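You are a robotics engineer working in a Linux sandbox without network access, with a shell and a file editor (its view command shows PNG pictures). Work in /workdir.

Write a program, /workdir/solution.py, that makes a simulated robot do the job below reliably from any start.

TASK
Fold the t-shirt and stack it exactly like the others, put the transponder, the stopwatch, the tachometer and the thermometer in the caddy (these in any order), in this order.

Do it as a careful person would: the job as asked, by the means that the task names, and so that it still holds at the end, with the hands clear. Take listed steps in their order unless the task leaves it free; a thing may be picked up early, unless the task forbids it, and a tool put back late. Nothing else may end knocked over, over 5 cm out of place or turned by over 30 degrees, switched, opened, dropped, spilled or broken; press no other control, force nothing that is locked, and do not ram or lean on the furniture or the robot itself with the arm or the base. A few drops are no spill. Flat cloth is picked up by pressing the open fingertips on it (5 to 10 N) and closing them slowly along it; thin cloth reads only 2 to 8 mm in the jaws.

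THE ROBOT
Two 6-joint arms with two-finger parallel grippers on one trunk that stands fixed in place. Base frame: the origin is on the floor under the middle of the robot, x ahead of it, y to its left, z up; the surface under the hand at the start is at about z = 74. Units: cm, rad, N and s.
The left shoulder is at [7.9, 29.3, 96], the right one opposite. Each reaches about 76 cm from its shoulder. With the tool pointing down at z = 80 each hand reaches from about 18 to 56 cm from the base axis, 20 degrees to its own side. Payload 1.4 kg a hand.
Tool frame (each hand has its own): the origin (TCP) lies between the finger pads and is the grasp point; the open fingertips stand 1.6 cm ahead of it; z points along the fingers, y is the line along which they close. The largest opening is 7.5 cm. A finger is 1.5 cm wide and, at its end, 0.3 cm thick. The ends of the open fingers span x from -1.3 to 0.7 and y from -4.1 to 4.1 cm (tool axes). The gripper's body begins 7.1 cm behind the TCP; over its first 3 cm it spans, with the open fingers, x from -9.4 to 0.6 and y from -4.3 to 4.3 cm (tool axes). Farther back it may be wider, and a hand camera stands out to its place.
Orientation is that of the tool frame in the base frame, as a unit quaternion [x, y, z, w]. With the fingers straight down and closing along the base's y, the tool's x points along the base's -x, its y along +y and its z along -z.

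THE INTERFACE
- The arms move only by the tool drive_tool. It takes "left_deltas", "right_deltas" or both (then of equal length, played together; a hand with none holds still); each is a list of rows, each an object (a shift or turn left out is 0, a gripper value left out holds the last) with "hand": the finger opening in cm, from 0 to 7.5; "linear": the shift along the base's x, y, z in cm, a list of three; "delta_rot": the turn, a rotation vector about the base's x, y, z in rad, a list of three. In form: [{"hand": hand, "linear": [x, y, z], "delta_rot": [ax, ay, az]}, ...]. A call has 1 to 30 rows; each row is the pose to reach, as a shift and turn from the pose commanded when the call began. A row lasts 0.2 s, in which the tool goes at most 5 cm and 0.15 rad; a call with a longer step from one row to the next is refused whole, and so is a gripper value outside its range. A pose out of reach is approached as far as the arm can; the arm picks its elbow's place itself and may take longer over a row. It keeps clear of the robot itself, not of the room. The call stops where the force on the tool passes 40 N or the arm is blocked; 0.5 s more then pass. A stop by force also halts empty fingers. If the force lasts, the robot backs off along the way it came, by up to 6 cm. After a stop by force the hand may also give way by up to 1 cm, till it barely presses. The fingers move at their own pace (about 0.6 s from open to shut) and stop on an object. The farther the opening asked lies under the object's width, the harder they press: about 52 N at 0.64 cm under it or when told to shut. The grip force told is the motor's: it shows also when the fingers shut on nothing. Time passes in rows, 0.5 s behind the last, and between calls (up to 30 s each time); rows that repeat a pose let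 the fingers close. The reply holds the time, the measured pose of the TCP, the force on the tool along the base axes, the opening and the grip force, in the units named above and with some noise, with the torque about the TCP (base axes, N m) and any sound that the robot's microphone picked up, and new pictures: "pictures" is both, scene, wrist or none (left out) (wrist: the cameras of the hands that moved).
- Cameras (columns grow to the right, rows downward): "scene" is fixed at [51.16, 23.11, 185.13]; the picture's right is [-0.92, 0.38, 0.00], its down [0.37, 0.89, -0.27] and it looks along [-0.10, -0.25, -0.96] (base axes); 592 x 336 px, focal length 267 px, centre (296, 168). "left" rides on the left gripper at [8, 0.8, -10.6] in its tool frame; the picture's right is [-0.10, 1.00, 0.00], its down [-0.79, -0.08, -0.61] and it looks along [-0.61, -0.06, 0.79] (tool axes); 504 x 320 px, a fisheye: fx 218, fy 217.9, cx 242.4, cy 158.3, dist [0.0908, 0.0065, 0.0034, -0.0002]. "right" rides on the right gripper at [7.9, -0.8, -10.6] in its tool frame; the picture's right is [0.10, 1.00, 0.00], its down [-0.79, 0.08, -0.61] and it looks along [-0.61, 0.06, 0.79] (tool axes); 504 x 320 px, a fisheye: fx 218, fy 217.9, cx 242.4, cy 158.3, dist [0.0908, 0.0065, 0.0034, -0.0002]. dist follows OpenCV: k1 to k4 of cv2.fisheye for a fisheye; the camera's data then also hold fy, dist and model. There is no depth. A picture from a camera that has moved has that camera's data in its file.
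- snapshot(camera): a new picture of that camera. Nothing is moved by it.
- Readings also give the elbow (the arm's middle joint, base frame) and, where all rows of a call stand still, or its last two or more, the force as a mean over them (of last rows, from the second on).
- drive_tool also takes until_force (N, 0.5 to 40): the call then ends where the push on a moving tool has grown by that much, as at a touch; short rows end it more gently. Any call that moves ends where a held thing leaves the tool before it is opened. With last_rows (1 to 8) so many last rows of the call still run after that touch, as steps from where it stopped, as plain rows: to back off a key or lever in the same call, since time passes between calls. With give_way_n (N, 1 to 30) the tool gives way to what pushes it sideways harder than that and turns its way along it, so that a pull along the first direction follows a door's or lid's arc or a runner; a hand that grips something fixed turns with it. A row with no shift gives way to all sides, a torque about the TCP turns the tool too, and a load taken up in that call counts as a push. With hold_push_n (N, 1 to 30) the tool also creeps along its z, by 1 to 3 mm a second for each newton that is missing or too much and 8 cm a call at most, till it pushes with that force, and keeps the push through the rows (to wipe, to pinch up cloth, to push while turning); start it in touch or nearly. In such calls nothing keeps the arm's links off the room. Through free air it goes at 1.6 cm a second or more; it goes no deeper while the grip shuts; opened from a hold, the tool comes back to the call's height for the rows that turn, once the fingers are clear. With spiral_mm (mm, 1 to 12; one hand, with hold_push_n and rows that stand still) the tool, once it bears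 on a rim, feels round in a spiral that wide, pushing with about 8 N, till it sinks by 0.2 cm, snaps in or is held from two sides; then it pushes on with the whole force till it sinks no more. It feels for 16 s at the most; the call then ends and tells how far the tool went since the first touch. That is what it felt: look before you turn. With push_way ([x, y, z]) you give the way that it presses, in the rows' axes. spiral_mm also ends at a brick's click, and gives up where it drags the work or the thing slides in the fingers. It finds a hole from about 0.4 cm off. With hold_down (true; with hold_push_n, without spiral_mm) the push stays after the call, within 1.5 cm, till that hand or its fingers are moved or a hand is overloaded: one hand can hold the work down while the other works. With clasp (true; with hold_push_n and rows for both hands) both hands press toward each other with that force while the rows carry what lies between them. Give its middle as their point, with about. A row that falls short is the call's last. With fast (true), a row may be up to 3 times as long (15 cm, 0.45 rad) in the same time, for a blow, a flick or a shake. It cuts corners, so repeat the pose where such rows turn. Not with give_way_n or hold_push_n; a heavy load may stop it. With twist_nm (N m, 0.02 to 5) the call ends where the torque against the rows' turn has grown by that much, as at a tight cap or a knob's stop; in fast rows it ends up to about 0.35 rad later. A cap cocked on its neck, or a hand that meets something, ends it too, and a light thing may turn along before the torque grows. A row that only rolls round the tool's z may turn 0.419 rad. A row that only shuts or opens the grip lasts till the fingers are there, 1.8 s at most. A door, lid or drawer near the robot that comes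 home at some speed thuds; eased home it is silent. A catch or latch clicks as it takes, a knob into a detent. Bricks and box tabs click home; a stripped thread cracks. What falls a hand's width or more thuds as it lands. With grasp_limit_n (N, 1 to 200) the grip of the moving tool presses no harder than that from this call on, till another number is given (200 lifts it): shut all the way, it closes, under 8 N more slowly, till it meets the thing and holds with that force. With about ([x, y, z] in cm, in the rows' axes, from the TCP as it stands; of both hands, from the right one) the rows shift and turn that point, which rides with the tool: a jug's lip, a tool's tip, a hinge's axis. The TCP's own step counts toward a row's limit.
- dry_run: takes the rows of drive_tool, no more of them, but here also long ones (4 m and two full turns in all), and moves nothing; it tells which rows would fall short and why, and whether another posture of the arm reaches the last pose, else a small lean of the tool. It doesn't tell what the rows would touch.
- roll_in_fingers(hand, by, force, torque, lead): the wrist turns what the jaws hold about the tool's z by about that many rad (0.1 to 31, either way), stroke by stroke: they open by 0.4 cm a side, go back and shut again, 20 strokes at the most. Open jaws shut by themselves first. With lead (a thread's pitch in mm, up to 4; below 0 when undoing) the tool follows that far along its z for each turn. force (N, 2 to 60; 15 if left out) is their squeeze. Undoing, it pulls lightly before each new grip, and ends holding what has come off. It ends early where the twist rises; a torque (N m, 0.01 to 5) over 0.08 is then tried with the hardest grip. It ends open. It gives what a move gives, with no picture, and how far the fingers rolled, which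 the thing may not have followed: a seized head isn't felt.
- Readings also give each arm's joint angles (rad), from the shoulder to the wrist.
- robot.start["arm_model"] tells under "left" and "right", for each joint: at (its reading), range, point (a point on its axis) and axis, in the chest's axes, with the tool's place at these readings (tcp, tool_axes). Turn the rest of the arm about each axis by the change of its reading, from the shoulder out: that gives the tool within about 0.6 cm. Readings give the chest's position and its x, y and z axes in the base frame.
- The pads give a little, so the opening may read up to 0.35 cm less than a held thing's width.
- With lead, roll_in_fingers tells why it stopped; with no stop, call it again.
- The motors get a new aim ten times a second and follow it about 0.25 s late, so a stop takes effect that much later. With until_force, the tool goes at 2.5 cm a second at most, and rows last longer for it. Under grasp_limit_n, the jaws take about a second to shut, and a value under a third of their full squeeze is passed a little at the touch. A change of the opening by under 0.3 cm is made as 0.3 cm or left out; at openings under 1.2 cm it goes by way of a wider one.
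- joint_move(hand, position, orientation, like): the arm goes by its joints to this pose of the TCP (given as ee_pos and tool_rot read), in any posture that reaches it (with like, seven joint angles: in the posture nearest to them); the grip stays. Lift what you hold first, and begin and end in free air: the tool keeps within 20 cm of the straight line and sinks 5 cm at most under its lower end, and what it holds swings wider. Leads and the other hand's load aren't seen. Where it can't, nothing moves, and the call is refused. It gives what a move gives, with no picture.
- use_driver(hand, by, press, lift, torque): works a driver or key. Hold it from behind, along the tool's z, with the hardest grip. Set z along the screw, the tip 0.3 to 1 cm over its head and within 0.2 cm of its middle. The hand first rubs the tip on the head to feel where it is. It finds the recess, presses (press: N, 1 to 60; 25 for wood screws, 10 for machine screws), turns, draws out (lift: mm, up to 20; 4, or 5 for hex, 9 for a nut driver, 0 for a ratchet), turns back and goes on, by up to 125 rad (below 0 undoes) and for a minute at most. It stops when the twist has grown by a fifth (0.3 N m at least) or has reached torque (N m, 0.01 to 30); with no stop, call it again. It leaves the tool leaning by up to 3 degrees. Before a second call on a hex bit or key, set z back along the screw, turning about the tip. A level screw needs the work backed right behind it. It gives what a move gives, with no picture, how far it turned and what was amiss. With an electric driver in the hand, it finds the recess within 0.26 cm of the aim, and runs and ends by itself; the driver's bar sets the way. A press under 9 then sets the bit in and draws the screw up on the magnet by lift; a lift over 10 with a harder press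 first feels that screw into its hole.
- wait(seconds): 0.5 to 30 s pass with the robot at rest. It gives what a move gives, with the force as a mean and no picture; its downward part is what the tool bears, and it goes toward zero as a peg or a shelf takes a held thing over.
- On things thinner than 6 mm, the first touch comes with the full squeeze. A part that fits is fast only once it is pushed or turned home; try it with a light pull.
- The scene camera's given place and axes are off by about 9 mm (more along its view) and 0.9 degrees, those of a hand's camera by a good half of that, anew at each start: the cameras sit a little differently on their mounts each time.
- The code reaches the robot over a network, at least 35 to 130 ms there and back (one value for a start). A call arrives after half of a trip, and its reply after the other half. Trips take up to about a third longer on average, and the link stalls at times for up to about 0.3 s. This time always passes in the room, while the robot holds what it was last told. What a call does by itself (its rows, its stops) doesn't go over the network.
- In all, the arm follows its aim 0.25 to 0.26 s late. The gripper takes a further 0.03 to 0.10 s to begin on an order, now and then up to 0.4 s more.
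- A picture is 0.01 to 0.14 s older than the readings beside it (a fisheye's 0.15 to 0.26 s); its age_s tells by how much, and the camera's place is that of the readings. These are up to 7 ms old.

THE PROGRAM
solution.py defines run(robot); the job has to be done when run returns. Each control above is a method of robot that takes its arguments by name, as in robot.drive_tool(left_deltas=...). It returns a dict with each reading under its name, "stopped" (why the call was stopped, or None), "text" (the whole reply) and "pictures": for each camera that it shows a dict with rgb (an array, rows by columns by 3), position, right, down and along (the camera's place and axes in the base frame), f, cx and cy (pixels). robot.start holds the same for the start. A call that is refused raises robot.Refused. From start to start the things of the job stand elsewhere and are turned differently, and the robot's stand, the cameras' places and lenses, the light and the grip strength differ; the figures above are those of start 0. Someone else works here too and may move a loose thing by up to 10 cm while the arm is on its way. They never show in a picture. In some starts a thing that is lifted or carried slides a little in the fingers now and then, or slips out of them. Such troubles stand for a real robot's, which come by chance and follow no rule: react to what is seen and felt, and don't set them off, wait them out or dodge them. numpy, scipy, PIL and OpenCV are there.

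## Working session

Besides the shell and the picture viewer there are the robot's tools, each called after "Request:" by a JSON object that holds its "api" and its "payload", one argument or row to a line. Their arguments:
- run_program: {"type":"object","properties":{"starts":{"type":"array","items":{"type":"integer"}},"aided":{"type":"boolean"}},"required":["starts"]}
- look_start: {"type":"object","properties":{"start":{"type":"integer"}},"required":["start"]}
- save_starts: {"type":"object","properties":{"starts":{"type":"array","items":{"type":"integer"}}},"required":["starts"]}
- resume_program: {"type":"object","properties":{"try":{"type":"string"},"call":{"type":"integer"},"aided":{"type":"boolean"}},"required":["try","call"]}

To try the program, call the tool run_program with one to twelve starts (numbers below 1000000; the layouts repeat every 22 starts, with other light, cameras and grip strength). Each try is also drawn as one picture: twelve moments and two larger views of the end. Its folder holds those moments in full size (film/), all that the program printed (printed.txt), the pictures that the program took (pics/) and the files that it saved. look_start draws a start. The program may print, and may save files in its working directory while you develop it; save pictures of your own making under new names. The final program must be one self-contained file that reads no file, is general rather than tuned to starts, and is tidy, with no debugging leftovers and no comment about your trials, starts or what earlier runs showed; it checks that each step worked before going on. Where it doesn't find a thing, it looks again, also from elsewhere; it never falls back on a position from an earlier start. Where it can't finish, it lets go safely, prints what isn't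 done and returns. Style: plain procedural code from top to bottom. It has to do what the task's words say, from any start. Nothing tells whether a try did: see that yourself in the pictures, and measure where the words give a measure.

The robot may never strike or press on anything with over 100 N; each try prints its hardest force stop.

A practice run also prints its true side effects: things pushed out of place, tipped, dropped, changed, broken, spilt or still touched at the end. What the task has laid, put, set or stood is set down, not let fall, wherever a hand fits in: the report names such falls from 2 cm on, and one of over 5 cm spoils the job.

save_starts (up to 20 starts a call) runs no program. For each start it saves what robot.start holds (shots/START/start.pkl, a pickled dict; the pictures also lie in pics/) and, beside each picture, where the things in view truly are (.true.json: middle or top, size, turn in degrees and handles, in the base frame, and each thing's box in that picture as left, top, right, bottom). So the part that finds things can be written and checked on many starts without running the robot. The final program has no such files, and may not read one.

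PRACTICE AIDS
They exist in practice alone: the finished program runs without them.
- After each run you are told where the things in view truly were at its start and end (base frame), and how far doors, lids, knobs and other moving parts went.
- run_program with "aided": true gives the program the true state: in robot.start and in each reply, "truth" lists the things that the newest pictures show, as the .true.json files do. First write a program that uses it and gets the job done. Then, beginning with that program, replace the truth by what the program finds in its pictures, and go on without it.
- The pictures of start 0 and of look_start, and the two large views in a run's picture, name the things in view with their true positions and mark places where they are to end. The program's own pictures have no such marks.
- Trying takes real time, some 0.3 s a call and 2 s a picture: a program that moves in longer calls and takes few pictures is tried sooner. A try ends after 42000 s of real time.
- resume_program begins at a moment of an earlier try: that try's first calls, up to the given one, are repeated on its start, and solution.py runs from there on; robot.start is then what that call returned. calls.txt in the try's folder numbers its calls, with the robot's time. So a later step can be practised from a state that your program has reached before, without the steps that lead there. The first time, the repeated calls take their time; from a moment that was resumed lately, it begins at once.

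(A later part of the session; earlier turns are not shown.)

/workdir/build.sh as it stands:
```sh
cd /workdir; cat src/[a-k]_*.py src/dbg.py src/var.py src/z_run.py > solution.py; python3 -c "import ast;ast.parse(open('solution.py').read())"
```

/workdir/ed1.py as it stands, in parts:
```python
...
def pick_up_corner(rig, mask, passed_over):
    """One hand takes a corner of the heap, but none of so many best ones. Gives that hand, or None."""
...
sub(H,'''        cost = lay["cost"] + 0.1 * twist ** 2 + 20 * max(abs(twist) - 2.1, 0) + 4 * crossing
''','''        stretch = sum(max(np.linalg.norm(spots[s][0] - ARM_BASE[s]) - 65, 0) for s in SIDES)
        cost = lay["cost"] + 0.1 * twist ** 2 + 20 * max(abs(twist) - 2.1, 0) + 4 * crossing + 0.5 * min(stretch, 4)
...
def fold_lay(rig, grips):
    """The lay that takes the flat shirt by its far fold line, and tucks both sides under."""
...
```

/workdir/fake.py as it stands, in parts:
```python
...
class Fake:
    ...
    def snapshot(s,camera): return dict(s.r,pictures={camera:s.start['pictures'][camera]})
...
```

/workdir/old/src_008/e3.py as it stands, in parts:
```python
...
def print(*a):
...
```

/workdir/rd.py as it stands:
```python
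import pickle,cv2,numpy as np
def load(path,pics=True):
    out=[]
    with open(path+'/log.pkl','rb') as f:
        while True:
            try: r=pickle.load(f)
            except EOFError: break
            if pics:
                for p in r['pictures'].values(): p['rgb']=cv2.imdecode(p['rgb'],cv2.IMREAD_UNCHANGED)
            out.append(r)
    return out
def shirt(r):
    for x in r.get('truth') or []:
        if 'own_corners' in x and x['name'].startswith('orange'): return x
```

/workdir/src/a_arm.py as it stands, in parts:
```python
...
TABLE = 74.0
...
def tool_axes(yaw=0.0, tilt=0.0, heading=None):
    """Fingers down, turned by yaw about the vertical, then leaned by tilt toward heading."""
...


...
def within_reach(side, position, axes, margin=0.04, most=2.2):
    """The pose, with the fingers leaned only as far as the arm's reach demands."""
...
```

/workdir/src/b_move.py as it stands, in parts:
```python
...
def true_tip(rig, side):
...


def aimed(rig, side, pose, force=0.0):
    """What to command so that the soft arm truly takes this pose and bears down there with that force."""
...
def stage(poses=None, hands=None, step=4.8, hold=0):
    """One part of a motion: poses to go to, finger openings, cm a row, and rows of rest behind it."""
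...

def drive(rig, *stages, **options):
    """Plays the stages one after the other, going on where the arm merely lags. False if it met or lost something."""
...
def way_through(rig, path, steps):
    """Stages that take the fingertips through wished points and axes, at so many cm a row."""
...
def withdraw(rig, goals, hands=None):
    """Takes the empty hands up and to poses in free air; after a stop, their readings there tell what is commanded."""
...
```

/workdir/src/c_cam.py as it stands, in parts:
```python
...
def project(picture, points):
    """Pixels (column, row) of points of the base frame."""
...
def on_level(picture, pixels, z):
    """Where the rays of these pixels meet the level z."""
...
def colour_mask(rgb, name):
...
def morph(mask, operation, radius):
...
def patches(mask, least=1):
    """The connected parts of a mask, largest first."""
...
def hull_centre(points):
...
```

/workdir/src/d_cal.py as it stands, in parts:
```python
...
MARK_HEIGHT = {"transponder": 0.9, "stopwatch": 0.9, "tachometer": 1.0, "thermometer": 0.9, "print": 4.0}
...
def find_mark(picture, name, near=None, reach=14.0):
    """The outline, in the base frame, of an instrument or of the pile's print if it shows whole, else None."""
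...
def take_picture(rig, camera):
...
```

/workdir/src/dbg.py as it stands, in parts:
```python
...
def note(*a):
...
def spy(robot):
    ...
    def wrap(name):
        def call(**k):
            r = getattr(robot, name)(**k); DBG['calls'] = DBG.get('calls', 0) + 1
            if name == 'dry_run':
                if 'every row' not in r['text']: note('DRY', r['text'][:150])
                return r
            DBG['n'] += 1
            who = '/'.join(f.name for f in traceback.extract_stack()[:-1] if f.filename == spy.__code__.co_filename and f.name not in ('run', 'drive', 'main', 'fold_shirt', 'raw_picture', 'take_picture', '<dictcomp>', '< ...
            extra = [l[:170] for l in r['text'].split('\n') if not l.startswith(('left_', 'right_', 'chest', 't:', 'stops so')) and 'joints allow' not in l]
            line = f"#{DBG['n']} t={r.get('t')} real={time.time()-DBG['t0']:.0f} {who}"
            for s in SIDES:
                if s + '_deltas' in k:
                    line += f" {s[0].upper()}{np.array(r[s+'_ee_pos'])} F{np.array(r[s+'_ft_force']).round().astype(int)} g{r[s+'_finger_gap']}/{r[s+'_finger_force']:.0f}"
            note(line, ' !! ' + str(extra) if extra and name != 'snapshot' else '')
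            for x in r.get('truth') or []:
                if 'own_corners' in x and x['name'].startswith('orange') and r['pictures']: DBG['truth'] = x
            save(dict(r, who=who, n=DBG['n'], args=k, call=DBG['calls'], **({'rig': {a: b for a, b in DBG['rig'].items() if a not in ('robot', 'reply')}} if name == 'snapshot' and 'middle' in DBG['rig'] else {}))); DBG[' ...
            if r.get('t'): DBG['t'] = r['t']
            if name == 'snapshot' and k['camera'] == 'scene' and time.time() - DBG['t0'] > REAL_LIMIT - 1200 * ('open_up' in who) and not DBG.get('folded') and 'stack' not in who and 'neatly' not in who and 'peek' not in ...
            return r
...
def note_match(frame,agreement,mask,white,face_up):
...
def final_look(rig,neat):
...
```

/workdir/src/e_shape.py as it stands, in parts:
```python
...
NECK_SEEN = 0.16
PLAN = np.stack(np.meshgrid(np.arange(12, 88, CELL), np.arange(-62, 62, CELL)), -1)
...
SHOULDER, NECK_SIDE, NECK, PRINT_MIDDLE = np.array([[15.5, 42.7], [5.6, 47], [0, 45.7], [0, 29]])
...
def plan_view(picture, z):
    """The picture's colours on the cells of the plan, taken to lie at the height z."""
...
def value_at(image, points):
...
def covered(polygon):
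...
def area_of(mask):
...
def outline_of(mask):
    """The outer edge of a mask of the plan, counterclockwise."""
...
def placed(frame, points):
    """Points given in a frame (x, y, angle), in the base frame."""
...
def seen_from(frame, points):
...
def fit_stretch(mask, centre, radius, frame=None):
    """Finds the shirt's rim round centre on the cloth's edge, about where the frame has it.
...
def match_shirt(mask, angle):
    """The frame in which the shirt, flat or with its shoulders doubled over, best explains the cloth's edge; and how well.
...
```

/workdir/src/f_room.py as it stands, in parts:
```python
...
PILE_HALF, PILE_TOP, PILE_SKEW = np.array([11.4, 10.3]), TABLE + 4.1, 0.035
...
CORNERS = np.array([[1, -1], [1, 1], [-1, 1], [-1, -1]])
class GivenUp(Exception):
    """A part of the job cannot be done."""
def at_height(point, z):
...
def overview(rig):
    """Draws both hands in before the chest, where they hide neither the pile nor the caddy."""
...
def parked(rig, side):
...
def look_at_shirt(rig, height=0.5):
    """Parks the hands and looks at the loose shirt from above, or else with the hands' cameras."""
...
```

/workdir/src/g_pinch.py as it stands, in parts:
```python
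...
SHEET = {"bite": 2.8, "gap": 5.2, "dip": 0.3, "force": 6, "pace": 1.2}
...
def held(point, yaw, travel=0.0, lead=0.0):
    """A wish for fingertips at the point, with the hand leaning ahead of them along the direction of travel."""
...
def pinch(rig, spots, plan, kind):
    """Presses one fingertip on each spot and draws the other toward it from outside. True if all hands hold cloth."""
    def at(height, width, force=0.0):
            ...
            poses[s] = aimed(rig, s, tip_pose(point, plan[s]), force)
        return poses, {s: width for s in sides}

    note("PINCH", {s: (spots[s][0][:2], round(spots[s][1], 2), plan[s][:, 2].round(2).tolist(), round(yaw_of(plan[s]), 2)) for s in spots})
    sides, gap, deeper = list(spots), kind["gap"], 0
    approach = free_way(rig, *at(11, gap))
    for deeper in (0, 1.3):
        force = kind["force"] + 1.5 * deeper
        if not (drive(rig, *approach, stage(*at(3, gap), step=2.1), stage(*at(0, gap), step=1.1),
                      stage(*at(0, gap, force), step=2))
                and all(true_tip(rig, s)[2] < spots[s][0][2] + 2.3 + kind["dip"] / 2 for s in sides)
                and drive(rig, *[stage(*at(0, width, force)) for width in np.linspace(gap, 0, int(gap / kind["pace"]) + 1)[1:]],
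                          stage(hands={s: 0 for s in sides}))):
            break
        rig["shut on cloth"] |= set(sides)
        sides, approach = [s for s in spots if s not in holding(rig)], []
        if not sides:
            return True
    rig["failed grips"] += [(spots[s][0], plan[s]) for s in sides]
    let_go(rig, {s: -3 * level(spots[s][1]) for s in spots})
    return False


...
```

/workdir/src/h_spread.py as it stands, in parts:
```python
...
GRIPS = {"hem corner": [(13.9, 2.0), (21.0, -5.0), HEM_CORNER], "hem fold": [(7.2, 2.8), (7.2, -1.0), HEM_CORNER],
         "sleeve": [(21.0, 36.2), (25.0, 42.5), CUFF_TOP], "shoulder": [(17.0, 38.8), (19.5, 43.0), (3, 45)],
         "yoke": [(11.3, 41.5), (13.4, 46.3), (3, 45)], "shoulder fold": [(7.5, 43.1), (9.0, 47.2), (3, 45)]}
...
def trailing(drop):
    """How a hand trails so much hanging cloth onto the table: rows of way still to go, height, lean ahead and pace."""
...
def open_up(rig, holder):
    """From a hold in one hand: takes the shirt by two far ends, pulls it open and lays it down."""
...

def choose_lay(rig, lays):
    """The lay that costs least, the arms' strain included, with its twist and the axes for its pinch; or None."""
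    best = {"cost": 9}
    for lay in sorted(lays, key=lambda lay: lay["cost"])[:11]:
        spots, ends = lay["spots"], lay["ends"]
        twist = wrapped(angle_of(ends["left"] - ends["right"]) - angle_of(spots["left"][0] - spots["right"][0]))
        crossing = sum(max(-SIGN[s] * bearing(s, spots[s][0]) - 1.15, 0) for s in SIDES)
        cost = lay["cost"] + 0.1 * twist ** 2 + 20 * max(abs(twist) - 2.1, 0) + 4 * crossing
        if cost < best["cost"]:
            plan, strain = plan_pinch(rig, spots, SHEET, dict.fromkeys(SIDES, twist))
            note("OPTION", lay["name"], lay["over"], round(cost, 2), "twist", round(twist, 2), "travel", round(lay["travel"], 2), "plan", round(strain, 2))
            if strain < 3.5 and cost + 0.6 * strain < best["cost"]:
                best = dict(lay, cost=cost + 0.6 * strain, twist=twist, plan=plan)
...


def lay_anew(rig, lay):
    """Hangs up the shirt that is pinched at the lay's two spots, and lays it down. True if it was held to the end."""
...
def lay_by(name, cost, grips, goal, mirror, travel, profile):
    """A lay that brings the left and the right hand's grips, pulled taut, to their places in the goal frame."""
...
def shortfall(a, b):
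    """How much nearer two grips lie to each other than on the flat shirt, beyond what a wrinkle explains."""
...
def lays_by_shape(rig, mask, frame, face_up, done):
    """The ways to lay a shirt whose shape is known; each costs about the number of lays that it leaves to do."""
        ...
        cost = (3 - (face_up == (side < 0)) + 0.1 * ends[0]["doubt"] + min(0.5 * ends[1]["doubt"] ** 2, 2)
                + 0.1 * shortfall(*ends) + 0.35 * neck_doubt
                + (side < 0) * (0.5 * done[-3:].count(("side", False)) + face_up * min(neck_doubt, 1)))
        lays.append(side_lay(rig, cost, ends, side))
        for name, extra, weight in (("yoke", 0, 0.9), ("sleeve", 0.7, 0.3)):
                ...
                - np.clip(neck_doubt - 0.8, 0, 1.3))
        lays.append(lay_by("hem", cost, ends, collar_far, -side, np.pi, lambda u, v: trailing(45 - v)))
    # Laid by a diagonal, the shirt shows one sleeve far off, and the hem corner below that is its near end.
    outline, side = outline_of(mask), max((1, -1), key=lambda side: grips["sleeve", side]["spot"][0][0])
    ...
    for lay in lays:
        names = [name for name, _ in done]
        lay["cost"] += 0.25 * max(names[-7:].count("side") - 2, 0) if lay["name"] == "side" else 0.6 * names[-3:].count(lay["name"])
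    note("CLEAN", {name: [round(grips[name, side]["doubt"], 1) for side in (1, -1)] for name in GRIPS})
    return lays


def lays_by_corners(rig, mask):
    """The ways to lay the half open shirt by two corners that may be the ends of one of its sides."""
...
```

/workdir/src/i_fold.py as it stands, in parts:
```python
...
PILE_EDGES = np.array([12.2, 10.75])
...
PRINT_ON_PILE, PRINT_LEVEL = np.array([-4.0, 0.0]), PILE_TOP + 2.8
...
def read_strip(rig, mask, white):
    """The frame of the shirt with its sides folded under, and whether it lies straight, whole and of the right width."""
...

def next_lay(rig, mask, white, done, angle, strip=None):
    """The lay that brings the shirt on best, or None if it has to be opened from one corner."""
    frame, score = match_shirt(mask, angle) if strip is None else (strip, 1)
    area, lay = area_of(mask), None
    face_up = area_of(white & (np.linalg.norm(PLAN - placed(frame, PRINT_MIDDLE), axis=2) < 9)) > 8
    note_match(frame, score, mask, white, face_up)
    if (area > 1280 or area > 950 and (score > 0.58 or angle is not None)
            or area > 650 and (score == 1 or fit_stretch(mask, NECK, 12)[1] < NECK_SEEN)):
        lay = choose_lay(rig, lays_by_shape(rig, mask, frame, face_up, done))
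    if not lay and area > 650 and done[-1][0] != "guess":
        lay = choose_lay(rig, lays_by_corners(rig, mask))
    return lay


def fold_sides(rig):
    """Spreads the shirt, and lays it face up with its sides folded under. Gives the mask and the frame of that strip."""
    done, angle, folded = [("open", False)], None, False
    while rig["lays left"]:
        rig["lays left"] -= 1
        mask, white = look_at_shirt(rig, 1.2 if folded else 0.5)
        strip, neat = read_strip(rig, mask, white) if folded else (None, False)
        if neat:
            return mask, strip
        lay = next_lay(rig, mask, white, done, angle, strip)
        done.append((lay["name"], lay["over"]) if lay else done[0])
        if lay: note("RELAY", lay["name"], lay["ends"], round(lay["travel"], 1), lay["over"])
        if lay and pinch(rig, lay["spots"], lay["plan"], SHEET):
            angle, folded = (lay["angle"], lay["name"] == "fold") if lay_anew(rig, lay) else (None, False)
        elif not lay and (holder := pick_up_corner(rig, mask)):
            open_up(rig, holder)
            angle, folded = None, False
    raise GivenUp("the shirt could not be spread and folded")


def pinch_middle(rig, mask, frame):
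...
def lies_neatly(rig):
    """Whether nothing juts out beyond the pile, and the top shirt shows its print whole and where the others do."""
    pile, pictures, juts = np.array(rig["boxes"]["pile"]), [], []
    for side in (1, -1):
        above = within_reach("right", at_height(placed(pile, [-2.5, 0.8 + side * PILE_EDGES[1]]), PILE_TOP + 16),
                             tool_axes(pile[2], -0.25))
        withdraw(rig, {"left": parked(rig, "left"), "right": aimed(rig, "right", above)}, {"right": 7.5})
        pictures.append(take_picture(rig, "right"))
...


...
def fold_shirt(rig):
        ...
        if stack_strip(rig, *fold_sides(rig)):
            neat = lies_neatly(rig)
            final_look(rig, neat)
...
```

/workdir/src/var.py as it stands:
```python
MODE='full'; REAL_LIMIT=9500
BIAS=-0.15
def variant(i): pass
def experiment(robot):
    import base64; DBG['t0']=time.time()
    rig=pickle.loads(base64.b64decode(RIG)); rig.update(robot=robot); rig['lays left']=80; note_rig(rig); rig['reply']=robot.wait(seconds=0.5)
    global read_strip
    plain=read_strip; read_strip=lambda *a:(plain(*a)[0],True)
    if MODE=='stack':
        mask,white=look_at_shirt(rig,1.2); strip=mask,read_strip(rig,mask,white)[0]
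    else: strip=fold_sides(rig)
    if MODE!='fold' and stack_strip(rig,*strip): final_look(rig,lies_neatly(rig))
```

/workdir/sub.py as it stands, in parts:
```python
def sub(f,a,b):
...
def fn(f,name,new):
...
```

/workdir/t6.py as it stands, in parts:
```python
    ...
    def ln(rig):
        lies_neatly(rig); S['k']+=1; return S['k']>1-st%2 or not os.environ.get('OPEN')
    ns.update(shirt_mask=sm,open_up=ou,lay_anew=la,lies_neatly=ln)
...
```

```bash
cd /workdir && cp -r src old/src_before_025 && sed -i 's/np.linalg.norm(spots\[s\]\[0\] - ARM_BASE\[s\]) - 65/np.hypot(*(spots[s][0] - ARM_BASE[s])[:2]) - 65/' ed1.py && cat >> ed1.py <<'EOF'
sub(H,'''def choose_lay(rig, lays):
    """The lay that costs least, the arms' strain included, with its twist and the axes for its pinch; or None."""
    best = {"cost": 9}
''','''def choose_lay(rig, lays, most):
    """The lay that costs least, the arms' strain included, with its twist and the axes for its pinch; or None."""
    best = {"cost": most}
''')
sub(H,'''    for side in (1, -1):
        if face_up and value_at(mask, placed(grips["shoulder fold", side]["frame"], [15 * side, 37])):
            lays.append(fold_lay(rig, grips, side))
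        ends = [grips["shoulder" if''','''    if face_up and np.cos(frame[2] - rig["place"][2]) > 0.7 and value_at(mask, placed(grips["shoulder fold", 1]["frame"], [15, 37])):
        lays.append(fold_lay(rig, grips))
    for side in (1, -1):
        ends = [grips["shoulder" if''')
sub(H,'''                + 0.1 * shortfall(*ends) + 0.35 * neck_doubt
                + (side < 0) * (0.5 * done[-3:].count(("side", False)) + face_up * min(neck_doubt, 1)))
''','''                + 0.1 * shortfall(*ends) + 0.35 * neck_doubt + (side < 0) * face_up * min(neck_doubt, 1))
''')
sub(H,'''        lays.append(lay_by("hem", cost, ends, collar_far, -side, np.pi, lambda u, v: trailing(45 - v)))
''','''        if np.sin(frame[2]) > -0.7:
            lays.append(lay_by("hem", cost, ends, collar_far, -side, np.pi, lambda u, v: trailing(45 - v)))
''')
sub(H,'''        names = [name for name, _ in done]
        lay["cost"] += 0.25 * max(names[-7:].count("side") - 2, 0) if lay["name"] == "side" else 0.6 * names[-3:].count(lay["name"])
''','''        repeats = done[-7:].count(lay["name"])
        lay["cost"] += 0.25 * max(repeats - 2, 0) if lay["name"] == "side" else 0.4 * repeats
''')
sub(H,'''for name in GRIPS})
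    return lays
''','''for name in GRIPS})
    return [lay for lay in lays if lay["over"] or lay["name"] != done[-1]]
''')
I='i_fold.py'
fn(I,'next_lay','''
def next_lay(rig, mask, white, done, angle, strip=None):
    """The lay that brings the shirt on best, or None if it has to be opened from one corner."""
    frame, score = match_shirt(mask, angle) if strip is None else (strip, 1)
    area, lay = area_of(mask), None
    face_up = area_of(white & (np.linalg.norm(PLAN - placed(frame, PRINT_MIDDLE), axis=2) < 9)) > 8
    in_vain = min(done[::-1].index(name) for name in ("open", "fold") if name in done)
    most = 9 if in_vain < 6 else 7.8 - 0.7 * in_vain
    note_match(frame, score, mask, white, face_up)
    if (area > 1280 or area > 950 and (score > 0.58 or angle is not None)
            or area > 650 and (score == 1 or fit_stretch(mask, NECK, 12)[1] < NECK_SEEN)):
        lay = choose_lay(rig, [lay for lay in lays_by_shape(rig, mask, frame, face_up, done)
                               if strip is None or lay["name"] == "side" and lay["over"]], most)
    if not lay and area > 650 and done[-1] != "guess" and in_vain < 6:
        lay = choose_lay(rig, lays_by_corners(rig, mask), most)
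    return lay
''')
fn(I,'fold_sides','''
def fold_sides(rig):
    """Spreads the shirt, and lays it face up with its sides folded under. Gives the mask and the frame of that strip."""
    done, angle = ["open"], None
    while rig["lays left"]:
        rig["lays left"] -= 1
        mask, white = look_at_shirt(rig, 1.2 if done[-1] == "fold" else 0.5)
        strip, neat = read_strip(rig, mask, white) if done[-1] == "fold" else (None, False)
        if neat:
            return mask, strip
        lay = next_lay(rig, mask, white, done, angle, strip)
        if lay: note("RELAY", lay["name"], lay["ends"], round(lay["travel"], 1), lay["over"])
        if lay and pinch(rig, lay["spots"], lay["plan"], SHEET):
            name, angle = (lay["name"], lay["angle"]) if lay_anew(rig, lay) else ("open", None)
            done.append(name)
        elif not lay and (holder := pick_up_corner(rig, mask, done[1:][-5:].count("open") % 3)):
            open_up(rig, holder)
            done, angle = done + ["open"], None
    raise GivenUp("the shirt could not be spread and folded")
''')
sub('g_pinch.py','''        if not (drive(rig, *approach, stage(*at(3, gap), step=2.1), stage(*at(0, gap), step=1.1),
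                      stage(*at(0, gap, force), step=2))
                and all(true_tip(rig, s)[2] < spots[s][0][2] + 2.3 + kind["dip"] / 2 for s in sides)
                and drive(rig, *[stage(*at(0, width, force)) for width in np.linspace(gap, 0, int(gap / kind["pace"]) + 1)[1:]],
                          stage(hands={s: 0 for s in sides}))):
            break
''','''        closing = [stage(*at(0, width, force)) for width in np.linspace(gap, 0, int(gap / kind["pace"]) + 1)[1:]]
        shut = stage(hands=dict.fromkeys(sides, 0))
        if not (drive(rig, *approach, stage(*at(3, gap), step=2.1), stage(*at(0, gap), step=1.1),
                      stage(*at(0, gap, force), step=2))
                and all(true_tip(rig, s)[2] < spots[s][0][2] + 2.3 + kind["dip"] / 2 for s in sides)
                and (drive(rig, *closing, shut) or drive(rig, shut))):
            break
''')
EOF
python ed1.py && sh build.sh && grep -n "left the tool" runs/024_start5[46]/log.txt | cut -c1-420; grep -n "left the tool" runs/02[34]_start*/log.txt | wc -l;  grep -h "left the tool" runs/02[34]_start*/log.txt | awk '{print $4}' | sort | uniq -c
```

```text
runs/024_start54/log.txt:242:#153 t=380.2 real=5308 stack_strip/pinch_middle/pinch L[39.1 16.6 76.9] F[-1  1  4] g0.94/4  !! ['stopped in row 6 (left hand): the held thing left the tool; the commanded pose is now the measured one']
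runs/024_start54/log.txt:304:#189 t=482.9 real=6680 stack_strip/pinch_middle/pinch L[38.5 16.2 76.9] F[-1  1  2] g1.19/1  !! ['stopped in row 6 (left hand): the held thing left the tool; the commanded pose is now the measured one']
runs/024_start56/log.txt:190:#130 t=280.6 real=3713 stack_strip/pinch_middle/pinch L[39.2  6.1 76.1] F[0 0 1] g1.17/0  !! ['stopped in row 6 (left hand): the held thing left the tool; the commanded pose is now the measured one']
8
      1 fill_caddy/set_aside/set_down
      1 fill_caddy/set_down
      1 fill_caddy/take_instrument
      1 make_room/take_instrument
      4 stack_strip/pinch_middle/pinch
```

```bash
cd /workdir && cat > ed2.py <<'EOF'
from sub import *
I='i_fold.py'
sub('g_pinch.py','drive(rig, *closing, shut) or drive(rig, shut)','drive(rig, *closing, shut) or drive(rig, closing[-1], shut)')
fn(I,'lies_neatly','''
def look_along_edge(rig, side):
    """A picture from above the pile's left (1) or right (-1) edge."""
    pile = np.array(rig["boxes"]["pile"])
    above = within_reach("right", at_height(placed(pile, [-2.5, 0.8 + side * PILE_EDGES[1]]), PILE_TOP + 16),
                         tool_axes(pile[2], -0.25))
    withdraw(rig, {"left": parked(rig, "left"), "right": aimed(rig, "right", above)}, {"right": 7.5})
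    return take_picture(rig, "right")


def bulge(rig, picture, way):
    """How far the cloth juts out that way beyond the pile's edge, and how far ahead of the pile's middle it does."""
    pile = np.array(rig["boxes"]["pile"])
    cloth = colour_mask(plan_view(picture, PILE_TOP + 1), "cloth") & covered(placed(pile, CORNERS * (PILE_EDGES + 7)))
    for patch in patches(morph(cloth, cv2.MORPH_OPEN, 2))[:1]:
        outline = seen_from(pile, outline_of(patch))
        beyond = outline @ way - PILE_EDGES @ np.abs(way)
        return beyond.max(), np.median(outline[beyond > beyond.max() - 0.6, 0])
    return np.inf, 0


def brush_in(rig, side, jut, ahead):
    """Strokes a bulge at the pile's side in and up, with both open fingers."""
    pile = np.array(rig["boxes"]["pile"])
    way = [(jut + 2.2, 9), (jut + 2.2, -1), (1.6, -0.3), (-0.6, 1), (2, 1), (3.5, 9)]
    path = [{"right": held(at_height(placed(pile, [np.clip(ahead, -5, 7), side * (PILE_EDGES[1] + out)]), PILE_TOP + up),
                           pile[2] + side * np.pi / 2)} for out, up in way]
    stages = way_through(rig, path, (4.8, 2.5, 1.2, 1, 1.5, 4))
    drive(rig, stage(hands={"right": 5.5}), *stages[:4]); note("BRUSH", true_tip(rig, "right") - path[3]["right"][0]); rig["robot"].snapshot(camera="right")
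    drive(rig, *stages[4:])


def square_up(rig):
    """Strokes in what bulges out at the pile's sides. True if then nothing juts out and the print lies like the others."""
    pile = np.array(rig["boxes"]["pile"])
    for rounds_left in (3, 2, 1, 0):
        pictures = {side: look_along_edge(rig, side) for side in (1, -1)}
        bulges = {side: bulge(rig, picture, [0, side]) for side, picture in pictures.items()}
        sides = [side for side in bulges if 1.4 < bulges[side][0] < 4.5]
        note("BULGES", np.array(list(bulges.values())).ravel())
        if not (rounds_left and sides):
            break
        for side in sides:
            brush_in(rig, side, *bulges[side])
    overview(rig)
    scene = take_picture(rig, "scene")
    juts = [bulges[1][0], bulges[-1][0], bulge(rig, scene, [1, 0])[0]]
    note("JUTS", np.array(juts))
    for picture in (scene, *pictures.values()):
        outline = find_mark(picture, "print", pile)
        if outline is not None:
            pixels = project(picture, np.insert(outline, 2, TABLE + MARK_HEIGHT["print"], axis=1))
            off = seen_from(pile, hull_centre(on_level(picture, pixels, PRINT_LEVEL)[:, :2])) - PRINT_ON_PILE
            note("PRINT", off)
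            return max(juts) < 2.2 and sum(juts[:2]) < 3.2 and abs(off[0]) < 3.3 and abs(off[1]) < 3
    return False
''')
sub(I,'neat = lies_neatly(rig)','neat = square_up(rig)')
sub('var.py','''    if MODE=='stack':''','''    if MODE=='nudge': return final_look(rig,square_up(rig))
    if MODE=='stack':''')
sub('var.py','lies_neatly','square_up')
sub('dbg.py',"'neatly' not in who","'square_up' not in who")
EOF
python ed2.py && sh build.sh && cat t6.py fake.py | head -90; grep -n "JUTS" -B6 runs/024_start45/log.txt | cut -c1-200; grep -n "JUTS" -B3 runs/024_start47/log.txt runs/024_start55/log.txt| cut -c1-200
```

```text
import sys,time,os; sys.path.insert(0,'/workdir')
import numpy as np,pickle
from fake import *
from replay import program
ns=program(); globals().update({k:v for k,v in ns.items() if not k.startswith('__')})
ns['JOINT_STIFFNESS']*=1e3
V='-v' in sys.argv
if V: ns['note']=print
ns['peek']=ns['final_look']=lambda *r:True
ns['hanging_length']=lambda p,t:48; ns['find_pile']=lambda *a:None
ns['take_picture']=lambda r,c:r['robot'].start['pictures']['scene']
def poly(fr,P): return covered(placed(fr,np.array(P,float)))
for st in map(int,[a for a in sys.argv[1:] if a!='-v']):
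    f,rig=true_rig(ns,st); rng=np.random.default_rng(st+int(os.environ.get('SEED',0))); y=rig['middle']; [rig['boxes'].pop(n) for n in SLOTS if rig['boxes'][n][1]<y+30]; ns['variant'](st)
    rig['lays left']=12; P=rig['boxes']['pile']; rig['boxes']['basket']=(P[0]+31.5,P[1]+1,0,15.5,12,84.5)
    S=dict(mask=np.linalg.norm(PLAN-[44,y],axis=2)<11,white=np.zeros(PLAN.shape[:2],bool),k=0,seq=[])
    print('--',st,'middle',round(y,1),'pile',np.array(P[:3]))
    def sm(rig,p,h=0):
        if rig['shut on cloth']:
            h=list(rig['shut on cloth'])[0]; return poly(np.array([47,y,0]),[[-6,-14*SIGN[h]],[6,-14*SIGN[h]],[6,20*SIGN[h]],[-6,20*SIGN[h]]]),None
        return S['mask'],S['white']
    def put(fr,up,shape=SHIRT): S.update(fr=fr,up=up,mask=poly(fr,shape),white=poly(fr,CORNERS*4+[0,29])&bool(up))
    def ou(rig,h):
        if os.environ.get('OPEN'): open_up(rig,h)
        else: let_go(rig,{h:0})
        a=rng.choice([np.pi/2,-np.pi/2])+rng.uniform(-.2,.2); put(np.r_[[44,y]-placed([0,0,a],[0,23]),a],rng.integers(2),DOUBLED[1] if a>0 else SHIRT); S['seq'].append(f"{a:.1f}")
    def la(rig,lay):
        t=f.r['t']; ok=lay_anew(rig,lay); S['seq'].append(f"{lay['name']}{'*'*int(lay['over'])}({f.r['t']-t:.0f})")
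        if not ok: print('   NO LAY',S['fr']); return False
        put(np.array([66,y+2,np.pi/2]) if lay['name']=='top' else np.array([24,y-2,-np.pi/2]) if lay['name']=='hem' else rig['place'],bool(S['up'])!=lay['over'],np.clip(SHIRT,[-9.8,0],[9.8,99]) if lay['name']=='fold' else SHIRT); return True
    def ln(rig):
        lies_neatly(rig); S['k']+=1; return S['k']>1-st%2 or not os.environ.get('OPEN')
    ns.update(shirt_mask=sm,open_up=ou,lay_anew=la,lies_neatly=ln)
    t=time.time()
    try: ns['fold_shirt'](rig)
    except GivenUp as e: print('   GIVEN UP',e)
    print('   sim',f.r['t'],'cpu',round(time.time()-t,1),*S['seq'])
# kinematic stand-in for the robot: checks step limits, reach and clearances of a program's rows
import pickle,json,numpy as np,traceback
from scipy.spatial.transform import Rotation
class Refused(Exception): pass
class Fake:
    Refused=Refused
    def __init__(s,ns,start=0):
        s.ns=ns; s.start=pickle.load(open(f'/workdir/shots/{start}/start.pkl','rb'))
        s.start['truth']=json.load(open(f'/workdir/shots/{start}/pics/000_scene.true.json'))['things']; s.r=dict(s.start); s.rig=None; s.rows=[]
    def drive_tool(s,**k):
        ns=s.ns; r=dict(s.r,text='',pictures={},stopped=None); tr={}
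        who='/'.join(f.name for f in traceback.extract_stack()[:-1] if f.filename=='sol' and f.name not in('drive','fold_shirt','spread_shirt'))
        worst=(0,)
        for side in ('left','right'):
            p=np.array(r[side+'_ee_pos']); R=Rotation.from_quat(r[side+'_tool_rot']); a=(p,R); tr[side]=[(p,R.as_matrix())]
            for row in k.get(side+'_deltas',[]):
                b=(p+row['linear'],Rotation.from_rotvec(row['delta_rot'])*R); f=3 if k.get('fast') else 1
                assert np.linalg.norm(b[0]-a[0])<=5*f and (b[1]*a[1].inv()).magnitude()<=.15*f,'step '+who
                m=ns['joints_for'](side,b[0],b[1].as_matrix())
                if m[1]<worst[0]: worst=(round(m[1],2),side,b[0],m[0].round(2).tolist())
                a=b; tr[side].append((b[0],b[1].as_matrix()))
                if 'hand' in row: r[side+'_finger_gap']=max(row['hand'],0.3)
            r[side+'_ee_pos']=a[0].tolist(); r[side+'_tool_rot']=a[1].as_quat().tolist()
        if worst[0]<0: print('   REACH',*worst,who)
        n=max(len(v) for v in tr.values()); r['t']=round(r['t']+0.2*n+0.4,1)
        B=[{x:ns['arm_balls'](x,v[min(i,len(v)-1)]) for x,v in tr.items()} for i in range(n)]
        g=min(ns['arm_gaps'](b).min() for b in B)
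        if g<2.3: print('   GAP',round(g,1),who,[round(ns['arm_gaps'](b).min()) for b in B])
        if s.rig:
            g=min((ns['room_gaps']([bx],b[x]).min(),nm,x) for b in B for x in b if x+'_deltas' in k for nm,bx in s.rig['boxes'].items())
            if g[0]<-1: print('   ROOM',round(g[0],1),*g[1:],who)
        s.rows.append((who,tr)); s.r=r; return r
    def snapshot(s,camera): return dict(s.r,pictures={camera:s.start['pictures'][camera]})
    def dry_run(s,**k): return dict(text='every row is in reach')
    def wait(s,seconds): return s.r
def true_rig(ns,st):
    from replay import new_rig
    f=Fake(ns,st); rig=new_rig(ns,f); f.rig=rig; T={}
    for k in (st,st+22,st-22):
        try:
            for c in ('scene','left','right'):
                for x in json.load(open(f'/workdir/shots/{k}/pics/000_{c}.true.json'))['things']: T.setdefault(x['name'],x)
        except FileNotFoundError: pass
    for n,x in T.items():
        if 'foot_top_z' in x:
            n={'folded club t-shirt':'pile'}.get(n,'basket' if 'basket' in n else n)
            rig['boxes'][n]=(*x['centre'][:2],np.radians(x['yaw']+90),x['size'][1]/2,x['size'][0]/2,x['foot_top_z'][1])
    B=rig['boxes']; outermost=max(ns['placed'](np.array(b),ns['CORNERS']*b[3:5])[:,1].max() for n,b in B.items() if n not in('plate','bound'))
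    B['bound']=(50,max(outermost,B['caddy'][1]+17)+20,0,60,20,200)
    rig['middle']=(B['pile'][1]+10.3+B['caddy'][1]-8)/2
    return f,rig
180-#120 t=275.2 real=4438 lies_neatly/withdraw L[ 22.   36.  100.9] F[-2 -1 -1] g2.45/0 R[ 26.4 -50.2  94. ] F[0 0 0] g7.47/0 
181-#121 t=276.3 real=4439 lies_neatly/settle 
182-#122 t=277.4 real=4440 lies_neatly/settle 
183-#123 t=None real=4441 lies_neatly 
184-#124 t=279.8 real=4443 lies_neatly/overview/withdraw L[ 21.   14.3 103. ] F[-2  2 -2] g0.0/42 R[ 21.  -14.2 102.9] F[-2 -3 -3] g0.0/46 
185-#125 t=None real=4443 lies_neatly 
186:JUTS [0.9 2.4 0.6]
runs/024_start47/log.txt-244-#164 t=None real=6018 lies_neatly 
runs/024_start47/log.txt-245-#165 t=390.5 real=6020 lies_neatly/overview/withdraw L[ 20.6  13.8 103.2] F[-2  1 -3] g0.0/42 R[ 21.1 -14.  103. ] F[-2 -2 -2] g0.0/42 
runs/024_start47/log.txt-246-#166 t=None real=6020 lies_neatly 
runs/024_start47/log.txt:247:JUTS [1.6 2.2 0.2]
--
runs/024_start55/log.txt-256-#160 t=None real=6105 lies_neatly 
runs/024_start55/log.txt-257-#161 t=408.2 real=6107 lies_neatly/overview/withdraw L[ 20.8  14.2 102.7] F[-2  1 -2] g0.0/45 R[ 21.  -14.  102.9] F[0 0 0] g0.0/45 
runs/024_start55/log.txt-258-#162 t=None real=6108 lies_neatly 
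runs/024_start55/log.txt:259:JUTS [ 1.1  2.6 -0.4]
```

```bash
cd /workdir && export OMP_NUM_THREADS=1 && sed -i 's/lies_neatly/square_up/g' t6.py && sed -i "s/^def poly(fr,P)/ns['bulge']=lambda rig,p,w:(3.0,np.random.uniform(-8,9))\ndef poly(fr,P)/" t6.py && (python t6.py 0 1 2 3 4 5 6 7 8 9 10 > v/a.txt 2>&1 & python t6.py 11 12 13 14 15 16 17 18 19 20 21 > v/b.txt 2>&1; wait); cat v/a.txt v/b.txt | cut -c1-200 | head -80
```

```text
-- 0 middle 3.1 pile [ 30.4 -32.9   0.1]
   sim 157.8 cpu 5.0 -1.7 side(15) fold(13)
-- 1 middle -2.8 pile [ 28.9 -39.5   0. ]
   sim 202.8 cpu 8.0 1.8 hem*(14) side(15) side*(12) fold(12)
-- 2 middle 0.7 pile [ 29.7 -37.7  -0. ]
   sim 179.6 cpu 6.5 -1.7 top*(13) side(15) fold(13)
-- 3 middle 5.6 pile [ 30.1 -32.8   0. ]
   sim 178.8 cpu 6.2 -1.7 top*(13) side(15) fold(13)
-- 4 middle -4.4 pile [ 30.1 -42.8   0. ]
   sim 157.2 cpu 4.8 -1.6 side(14) fold(13)
-- 5 middle 6.0 pile [ 37.8 -32.    0.1]
   sim 159.8 cpu 4.5 -1.4 side(15) fold(12)
-- 6 middle 0.9 pile [ 32.  -37.2  -0.1]
   sim 205.4 cpu 7.6 1.5 hem*(14) side(15) side*(13) fold(13)
-- 7 middle 5.9 pile [ 30.  -32.2   0. ]
   sim 155.2 cpu 4.3 -1.4 side(15) fold(13)
-- 8 middle -4.1 pile [ 29.  -42.2   0. ]
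   sim 178.8 cpu 6.5 -1.4 top*(14) side(14) fold(12)
-- 9 middle 5.5 pile [ 31.1 -33.   -0. ]
   sim 205.8 cpu 7.9 1.5 hem*(13) side(14) side*(14) fold(13)
-- 10 middle 14.0 pile [ 30.6 -21.    0.1]
   sim 164.8 cpu 5.2 -1.7 side(15) fold(14)
-- 11 middle -2.8 pile [ 29.7 -39.5  -0. ]
   sim 180.4 cpu 6.0 1.6 hem*(14) side(15) fold(12)
-- 12 middle 2.5 pile [ 30.1 -34.    0.1]
   sim 179.8 cpu 6.7 -1.4 top*(14) side(15) fold(12)
-- 13 middle -3.1 pile [ 30.  -40.2   0.1]
   sim 154.2 cpu 4.4 -1.4 side(15) fold(12)
-- 14 middle -4.4 pile [ 30.1 -42.8   0. ]
   sim 202.8 cpu 7.7 1.5 hem*(14) side(14) side*(13) fold(13)
-- 15 middle 0.6 pile [ 30.1 -37.8   0. ]
   sim 157.2 cpu 4.5 -1.4 side(17) fold(13)
-- 16 middle 6.9 pile [ 29.4 -30.2   0.1]
   sim 158.2 cpu 4.4 -1.6 side(14) fold(12)
-- 17 middle -1.6 pile [ 34.7 -37.3   0.1]
   sim 157.8 cpu 4.5 -1.7 side(14) fold(13)
-- 18 middle 8.3 pile [ 29.9 -27.5   0.1]
   sim 180.2 cpu 6.4 -1.5 top*(13) side(14) fold(13)
-- 19 middle 5.6 pile [ 30.1 -32.8   0. ]
   sim 179.8 cpu 6.3 -1.4 top*(13) side(15) fold(13)
-- 20 middle -4.3 pile [ 29.3 -42.6   0. ]
   sim 179.0 cpu 6.2 -1.6 top*(14) side(15) fold(13)
-- 21 middle -3.1 pile [ 30.7 -40.3   0.1]
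   sim 202.4 cpu 7.9 1.6 hem*(14) side(15) side*(12) fold(12)
```

```bash
cd /workdir && grep -n "BOX\|make_room\|^ITEMS\|^SET" runs/024_start47/log.txt | grep -v settle | sed -n 1,60p | cut -c1-330
```

```text
25:BOX bound [ 50.   79.2   0.   60.   20.  200. ] None
26:BOX transponder [44.4 33.5  1.3  1.5  0.9 76. ] ('err', array([ 0.4, -0. ]), -1.6)
27:BOX stopwatch [55.9 49.9  1.3  2.2  2.4 76. ] ('err', array([ 0.5, -0.2]), -19.4)
28:BOX tachometer [51.7 43.1  1.3  1.7  2.9 76. ] ('err', array([ 0.5, -0.1]), 1.7)
29:BOX thermometer [59.8 31.7  1.3  2.8  1.4 76. ] ('err', array([ 0.4, -0.5]), -2.2)
30:BOX caddy [28.8 42.2 -0.   8.   8.  77.5] ('err', array([0.6, 0.5]), -0.9)
31:BOX basket [ 62.  -28.5   1.4  12.2  16.   84.5] None
32:BOX pile [ 29.9 -32.3   0.   11.4  10.3  78.1] ('err', array([-0.2,  0.5]), -0.7)
33:#25 t=32.3 real=53 make_room/look_at_instruments/overview/withdraw L[ 21.   14.2 103. ] F[1 0 0] g0.0/43 R[ 20.8 -14.2 103. ] F[2 0 2] g0.0/39 
34:#26 t=None real=54 make_room/look_at_instruments 
35:ITEMS sto[55.9 50. ]e[ 0.5 -0.1]a-3t0 tac[51.7 43.2]e[ 0.5 -0. ]a2t0 the[59.7 31.6]e[ 0.3 -0.6]a-2t0 tra[44.4 33.5]e[ 0.4 -0. ]a-2t0 cad[28.8 42.1]e[0.6 0.4]a-1t0
36:#27 t=36.1 real=59 make_room/take_instrument L[59.1 29.9 85.2] F[-7  2 -1] g7.47/0 
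38:#29 t=None real=64 make_room/take_instrument 
39:ITEMS GRIP True [0.05, 0.11, -0.99] 2.96 0 the[59.6 31.5]e[ 0.2 -0.7]a-1t0
40:#30 t=39.8 real=67 make_room/take_instrument L[59.5 30.6 80.4] F[-7  1  0] g5.67/0 
41:#31 t=41.9 real=70 make_room/take_instrument/touch_down L[59.2 30.8 76.3] F[0 0 2] g5.65/0 
42:#32 t=44.3 real=73 make_room/take_instrument L[59.4 30.7 76.3] F[ 4 -2  2] g2.75/26 
43:#33 t=45.8 real=76 make_room/take_instrument L[59.3 30.7 80.2] F[ 5 -2 -1] g2.75/26 
44:#34 t=51.6 real=87 make_room/set_aside/set_down L[45.1 49.5 80.2] F[-3 -2 -2] g2.75/25 
45:#35 t=53.5 real=91 make_room/set_aside/set_down/touch_down L[45.9 49.7 77.6] F[1 1 0] g2.75/26  !! ['the left forearm leant on something, up to 10 N', 'stopped in row 6 (left hand): the arm was blocked; the commanded pose is now the measured one']
46:#36 t=55.0 real=94 make_room/set_aside/set_down L[44.1 49.3 80. ] F[ 3  1 -2] g2.75/25  !! ['the left forearm leant on something, up to 7 N']
47:#37 t=57.1 real=98 make_room/set_aside/set_down/touch_down L[44.6 49.5 77. ] F[1 0 0] g2.75/25  !! ['the left forearm leant on something, up to 12 N', 'stopped in row 7 (left hand): the arm was blocked; the commanded pose is now the measured one']
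48:#38 t=58.8 real=101 make_room/set_aside/set_down L[45.  49.2 80.2] F[-3 -2 -1] g2.75/26  !! ['the left forearm leant on something, up to 13 N']
49:#39 t=60.7 real=105 make_room/set_aside/set_down/touch_down L[46.5 49.6 78.2] F[ 3  1 -1] g2.75/26  !! ['the left forearm leant on something, up to 16 N', 'stopped in row 6 (left hand): the arm was blocked; the commanded pose is now the measured one']
50:#40 t=63.4 real=109 make_room/set_aside/open_and_rise L[46.5 49.9 92.2] F[ 1 -1  0] g4.75/0 
51:#41 t=66.1 real=112 make_room/look_at_instruments/overview/withdraw L[ 21.4  14.2 103.1] F[-2  3 -3] g0.0/43 R[ 20.8 -14.2 103. ] F[ 0  0 -1] g0.0/39 
52:#42 t=None real=113 make_room/look_at_instruments 
53:#43 t=69.2 real=117 make_room/look_at_instruments L[24.4 39.  96.1] F[-1 -2 -1] g7.5/0 
55:#45 t=None real=120 make_room/look_at_instruments 
56:ITEMS sto[56.1 50.2]e[0.7 0.1]a-3t0 tac[51.9 43.3]e[0.7 0.1]a-0t0 the[47.4 49.8]e[1.1 0.4]a1t0 tra[44.4 33.5]e[0.4 0. ]a-2t0 cad[28.8 42.1]e[0.6 0.4]a-1t0
57:#46 t=72.9 real=124 make_room/take_instrument L[43.7 33.6 84.7] F[-6 -1  0] g7.5/0 
59:#48 t=None real=127 make_room/take_instrument 
60:ITEMS GRIP True [0.0, 0.0, -1.0] 0.0 0 tra[44.2 33.4]e[ 0.2 -0.1]a-2t0
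61:#49 t=76.6 real=132 make_room/take_instrument L[43.9 33.7 79.9] F[1 0 0] g5.21/0 
62:#50 t=78.7 real=135 make_room/take_instrument/touch_down L[43.6 33.6 75.4] F[3 2 0] g5.21/0 
63:#51 t=81.0 real=137 make_room/take_instrument L[43.7 33.6 75.3] F[-2  0  0] g2.55/27 
64:#52 t=82.4 real=140 make_room/take_instrument L[43.4 33.5 79.8] F[ 1  1 -1] g2.55/27 
65:#53 t=85.4 real=145 make_room/set_aside/set_down L[43.5 37.2 80.6] F[-2  0  0] g2.55/27 
66:#54 t=87.5 real=148 make_room/set_aside/set_down/touch_down L[43.8 37.2 75.7] F[1 1 1] g2.55/27 
67:SET [43.8 37.1 74.3] [43.8 37.2 74. ]
68:#55 t=90.1 real=151 make_room/set_aside/open_and_rise L[43.6 37.2 89.2] F[-2  0 -2] g4.54/0 
69:#56 t=92.4 real=154 make_room/look_at_instruments/overview/withdraw L[ 20.8  14.4 102.9] F[-1  2 -3] g0.0/43 R[ 20.9 -14.2 103. ] F[-2 -2 -2] g0.0/40 
70:#57 t=None real=156 make_room/look_at_instruments 
71:ITEMS sto[55.9 50. ]e[ 0.5 -0.1]a-3t0 tac[53.  42.6]e[ 1.8 -0.6]a-12t0 the[47.3 49.6]e[1.  0.2]a2t0 tra[44.1 37.1]e[ 0.5 -0.1]a-5t0 cad[28.8 42.1]e[0.6 0.4]a-1t0
422:ITEMS sto[55.9 50. ]e[ 0.5 -0.1]a-3t0 tac[51.8 43.2]e[ 0.6 -0. ]a2t0 the[47.3 49.5]e[1.  0.1]a2t0 tra[44.7 37.4]e[0.6 0.1]a6t0 cad[28.8 42. ]e[0.6 0.3]a-1t0
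427:ITEMS GRIP True [0.0, 0.0, -1.0] 0.0 0 tra[44.3 37.5]e[0.2 0.2]a-0t0
434:SET [32.3 38.  74.7] [32.1 38.1 74.6]
438:ITEMS sto[55.9 50. ]e[ 0.5 -0.1]a-3t0 tac[53.  42.6]e[ 1.8 -0.6]a74t0 the[47.2 49.6]e[0.9 0.2]a2t0 tra[32.7 38.2]e[0.5 0.2]a-16t0 cad[28.8 42.1]e[0.6 0.4]a-1t0
443:ITEMS GRIP True [0.11, 0.05, -0.99] 0.0 0 the[46.9 50.1]e[0.6 0.7]a-0t0
450:SET [31.6 44.8 74.7] [31.2 44.8 74.7]
454:ITEMS sto[55.9 50. ]e[ 0.5 -0.1]a-3t0 tac[51.8 43.2]e[ 0.6 -0. ]a2t0 the[31.9 44.3]e[0.5 0.5]a-1t0 tra[32.7 38.2]e[0.5 0.2]a-16t0 cad[28.8 42. ]e[0.6 0.3]a-1t0
458:ITEMS GRIP True [0.35, -0.0, -0.94] -3.14 0 sto[55.7 50.6]e[0.3 0.5]a-3t0
465:SET [25.8 38.6 74.7] [25.4 38.6 74.6]
472:ITEMS sto[25.8 38.6]e[0.4 0.1]a4t0 tac[51.8 43.2]e[0.6 0. ]a0t0 the[31.9 44.3]e[0.5 0.5]a2t0 tra[32.7 38.1]e[0.5 0.1]a-16t0 cad[28.8 42.1]e[0.6 0.4]a-1t0
476:ITEMS GRIP True [0.11, -0.04, -0.99] -3.14 0 tac[51.7 43.2]e[0.5 0. ]a-2t0
483:SET [25.1 45.8 74.7] [24.7 45.9 74.6]
487:ITEMS sto[25.9 38.3]e[ 0.5 -0.2]a-3t0 tac[25.5 45.5]e[0.5 0.2]a-0t0 the[32.  44.3]e[0.6 0.5]a-2t0 tra[32.8 38.1]e[0.6 0.1]a-18t0 cad[28.8 42.1]e[0.6 0.4]a-1t0
```

```bash
cd /workdir && cat > x1.py <<'EOF'
from rd import *
import numpy as np
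from scipy.spatial.transform import Rotation
np.set_printoptions(precision=2,suppress=True,linewidth=200)
L=load('runs/024_start47',False)
for n in (31,34,35,36,37,38,39,40,50,54):
    r=L[n]; R=Rotation.from_quat(r['left_tool_rot']).as_matrix()
    print(n,r['left_ee_pos'],r['left_joint angles'],r['left_elbow'],R[:,0],R[:,2])
for r in L:
    if 'fill_caddy/take_instrument/touch_down' in r['who']: R=Rotation.from_quat(r['left_tool_rot']).as_matrix(); print(r['n'],r['left_ee_pos'],r['left_joint angles'],r['left_elbow'],R[:,0],R[:,2])
EOF
python x1.py; grep -h "leant" runs/0{19,20,21,22,23,24}_start*/log.txt | cut -c1-260 | awk '{$2="";$3="";print}' | head -50; python view5.py 024 2 800 47:29l,42s,45l,48l
```

```text
31 [59.23, 30.77, 76.3] [0.119, 1.187, 0.0, 0.888, 1.042, 1.751, -1.887] [32.31, 26.8, 105.89] [0.42 0.89 0.18] [ 0.04  0.17 -0.98]
34 [45.13, 49.47, 80.25] [-0.435, 1.175, 0.0, 0.747, 1.361, 1.646, 0.009] [29.9, 41.11, 106.2] [-0.89 -0.43  0.14] [-0.16  0.01 -0.99]
35 [45.85, 49.74, 77.6] [-0.431, 1.204, 0.0, 0.787, 1.262, 1.653, 0.007] [30.2, 41.11, 105.49] [-0.9  -0.42  0.11] [-0.13  0.03 -0.99]
36 [44.14, 49.31, 80.05] [-0.442, 1.11, 0.0, 0.883, 1.288, 1.642, 0.01] [29.2, 41.0, 107.72] [-0.89 -0.43  0.14] [-0.16  0.01 -0.99]
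37 [44.6, 49.55, 76.95] [-0.44, 1.134, 0.0, 0.951, 1.164, 1.648, 0.009] [29.51, 41.0, 107.2] [-0.89 -0.43  0.11] [-0.13  0.02 -0.99]
38 [44.95, 49.21, 80.24] [-0.431, 1.251, 0.0, 0.613, 1.468, 1.644, 0.012] [30.59, 41.3, 104.32] [-0.89 -0.42  0.19] [-0.2  -0.01 -0.98]
39 [46.52, 49.64, 78.16] [-0.424, 1.312, 0.0, 0.557, 1.412, 1.649, 0.01] [31.1, 41.29, 102.7] [-0.9  -0.42  0.14] [-0.16  0.01 -0.99]
40 [46.49, 49.92, 92.23] [-0.403, 0.935, 0.0, 0.691, 1.456, 1.721, 0.023] [27.41, 39.09, 111.71] [-0.91 -0.41 -0.06] [-0.    0.16 -0.99]
50 [43.64, 33.56, 75.38] [-0.164, 0.764, 0.0, 1.707, 0.689, 1.646, 1.096] [25.99, 33.32, 115.09] [-0.31 -0.95 -0.06] [-0.03  0.07 -1.  ]
54 [43.79, 37.16, 75.68] [-0.157, 0.85, 0.0, 1.538, 0.759, 1.646, 0.021] [27.61, 33.4, 113.39] [-0.98 -0.18  0.  ] [-0.02  0.07 -1.  ]
269 [44.1, 37.57, 75.71] [-0.19, 0.857, 0.0, 1.522, 0.768, 1.641, 0.213] [27.61, 34.1, 113.3] [-0.92 -0.39 -0.01] [-0.02  0.07 -1.  ]
282 [46.56, 49.93, 75.64] [-0.428, 0.99, 0.0, 1.251, 0.794, 1.644, -0.024] [27.91, 39.99, 110.5] [-0.92 -0.39 -0.11] [ 0.07  0.11 -0.99]
294 [55.03, 50.17, 75.86] [-0.38, 1.091, 0.0, 1.051, 0.677, 1.506, -0.375] [29.59, 39.39, 108.19] [-0.95  0.02 -0.32] [ 0.32  0.06 -0.95]
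309 [51.25, 42.97, 75.81] [-0.225, 1.056, 0.0, 1.117, 0.881, 1.578, -0.585] [30.39, 35.6, 109.02] [-0.93  0.35 -0.07] [ 0.08  0.03 -1.  ]
#70   fold_sides/lay_anew/pinch L[ 32. -11.6 76.3] F[-1 2 6] g5.19/1 R[65.4 -9.7 76.2] F[-5 -2 7] g5.17/0 !! ['the right forearm leant on something, up to 7 N']
#71   fold_sides/lay_anew/pinch L[ 31.4 -10.2 76.2] F[ 2 -2 6] g0.51/55 R[63.9 -8.5 76.3] F[ 2 -2 6] g0.29/60 !! ['the left forearm leant on something, up to 6 N']
#35   make_room/set_aside/set_down/touch_down L[45.9 49.7 77.6] F[1 1 0] g2.75/26 !! ['the left forearm leant on something, up to 10 N', 'stopped in row 6 (left hand): the arm was blocked; the commanded pose is now the measured one']
#36   make_room/set_aside/set_down L[44.1 49.3 80. ] F[ 3 1 -2] g2.75/25 !! ['the left forearm leant on something, up to 7 N']
#37   make_room/set_aside/set_down/touch_down L[44.6 49.5 77. ] F[1 0 0] g2.75/25 !! ['the left forearm leant on something, up to 12 N', 'stopped in row 7 (left hand): the arm was blocked; the commanded pose is now the measured one']
#38   make_room/set_aside/set_down L[45. 49.2 80.2] F[-3 -2 -1] g2.75/26 !! ['the left forearm leant on something, up to 13 N']
#39   make_room/set_aside/set_down/touch_down L[46.5 49.6 78.2] F[ 3 1 -1] g2.75/26 !! ['the left forearm leant on something, up to 16 N', 'stopped in row 6 (left hand): the arm was blocked; the commanded pose is now the measured one']
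#319   fill_caddy/set_aside/set_down L[44.7 49.4 80.5] F[-2 -2 0] g3.34/30 !! ['the left forearm leant on something, up to 6 N']
#320   fill_caddy/set_aside/set_down/touch_down L[44.9 49.6 76.6] F[-6 -2 6] g3.34/31 !! ['the left forearm leant on something, up to 13 N']
```

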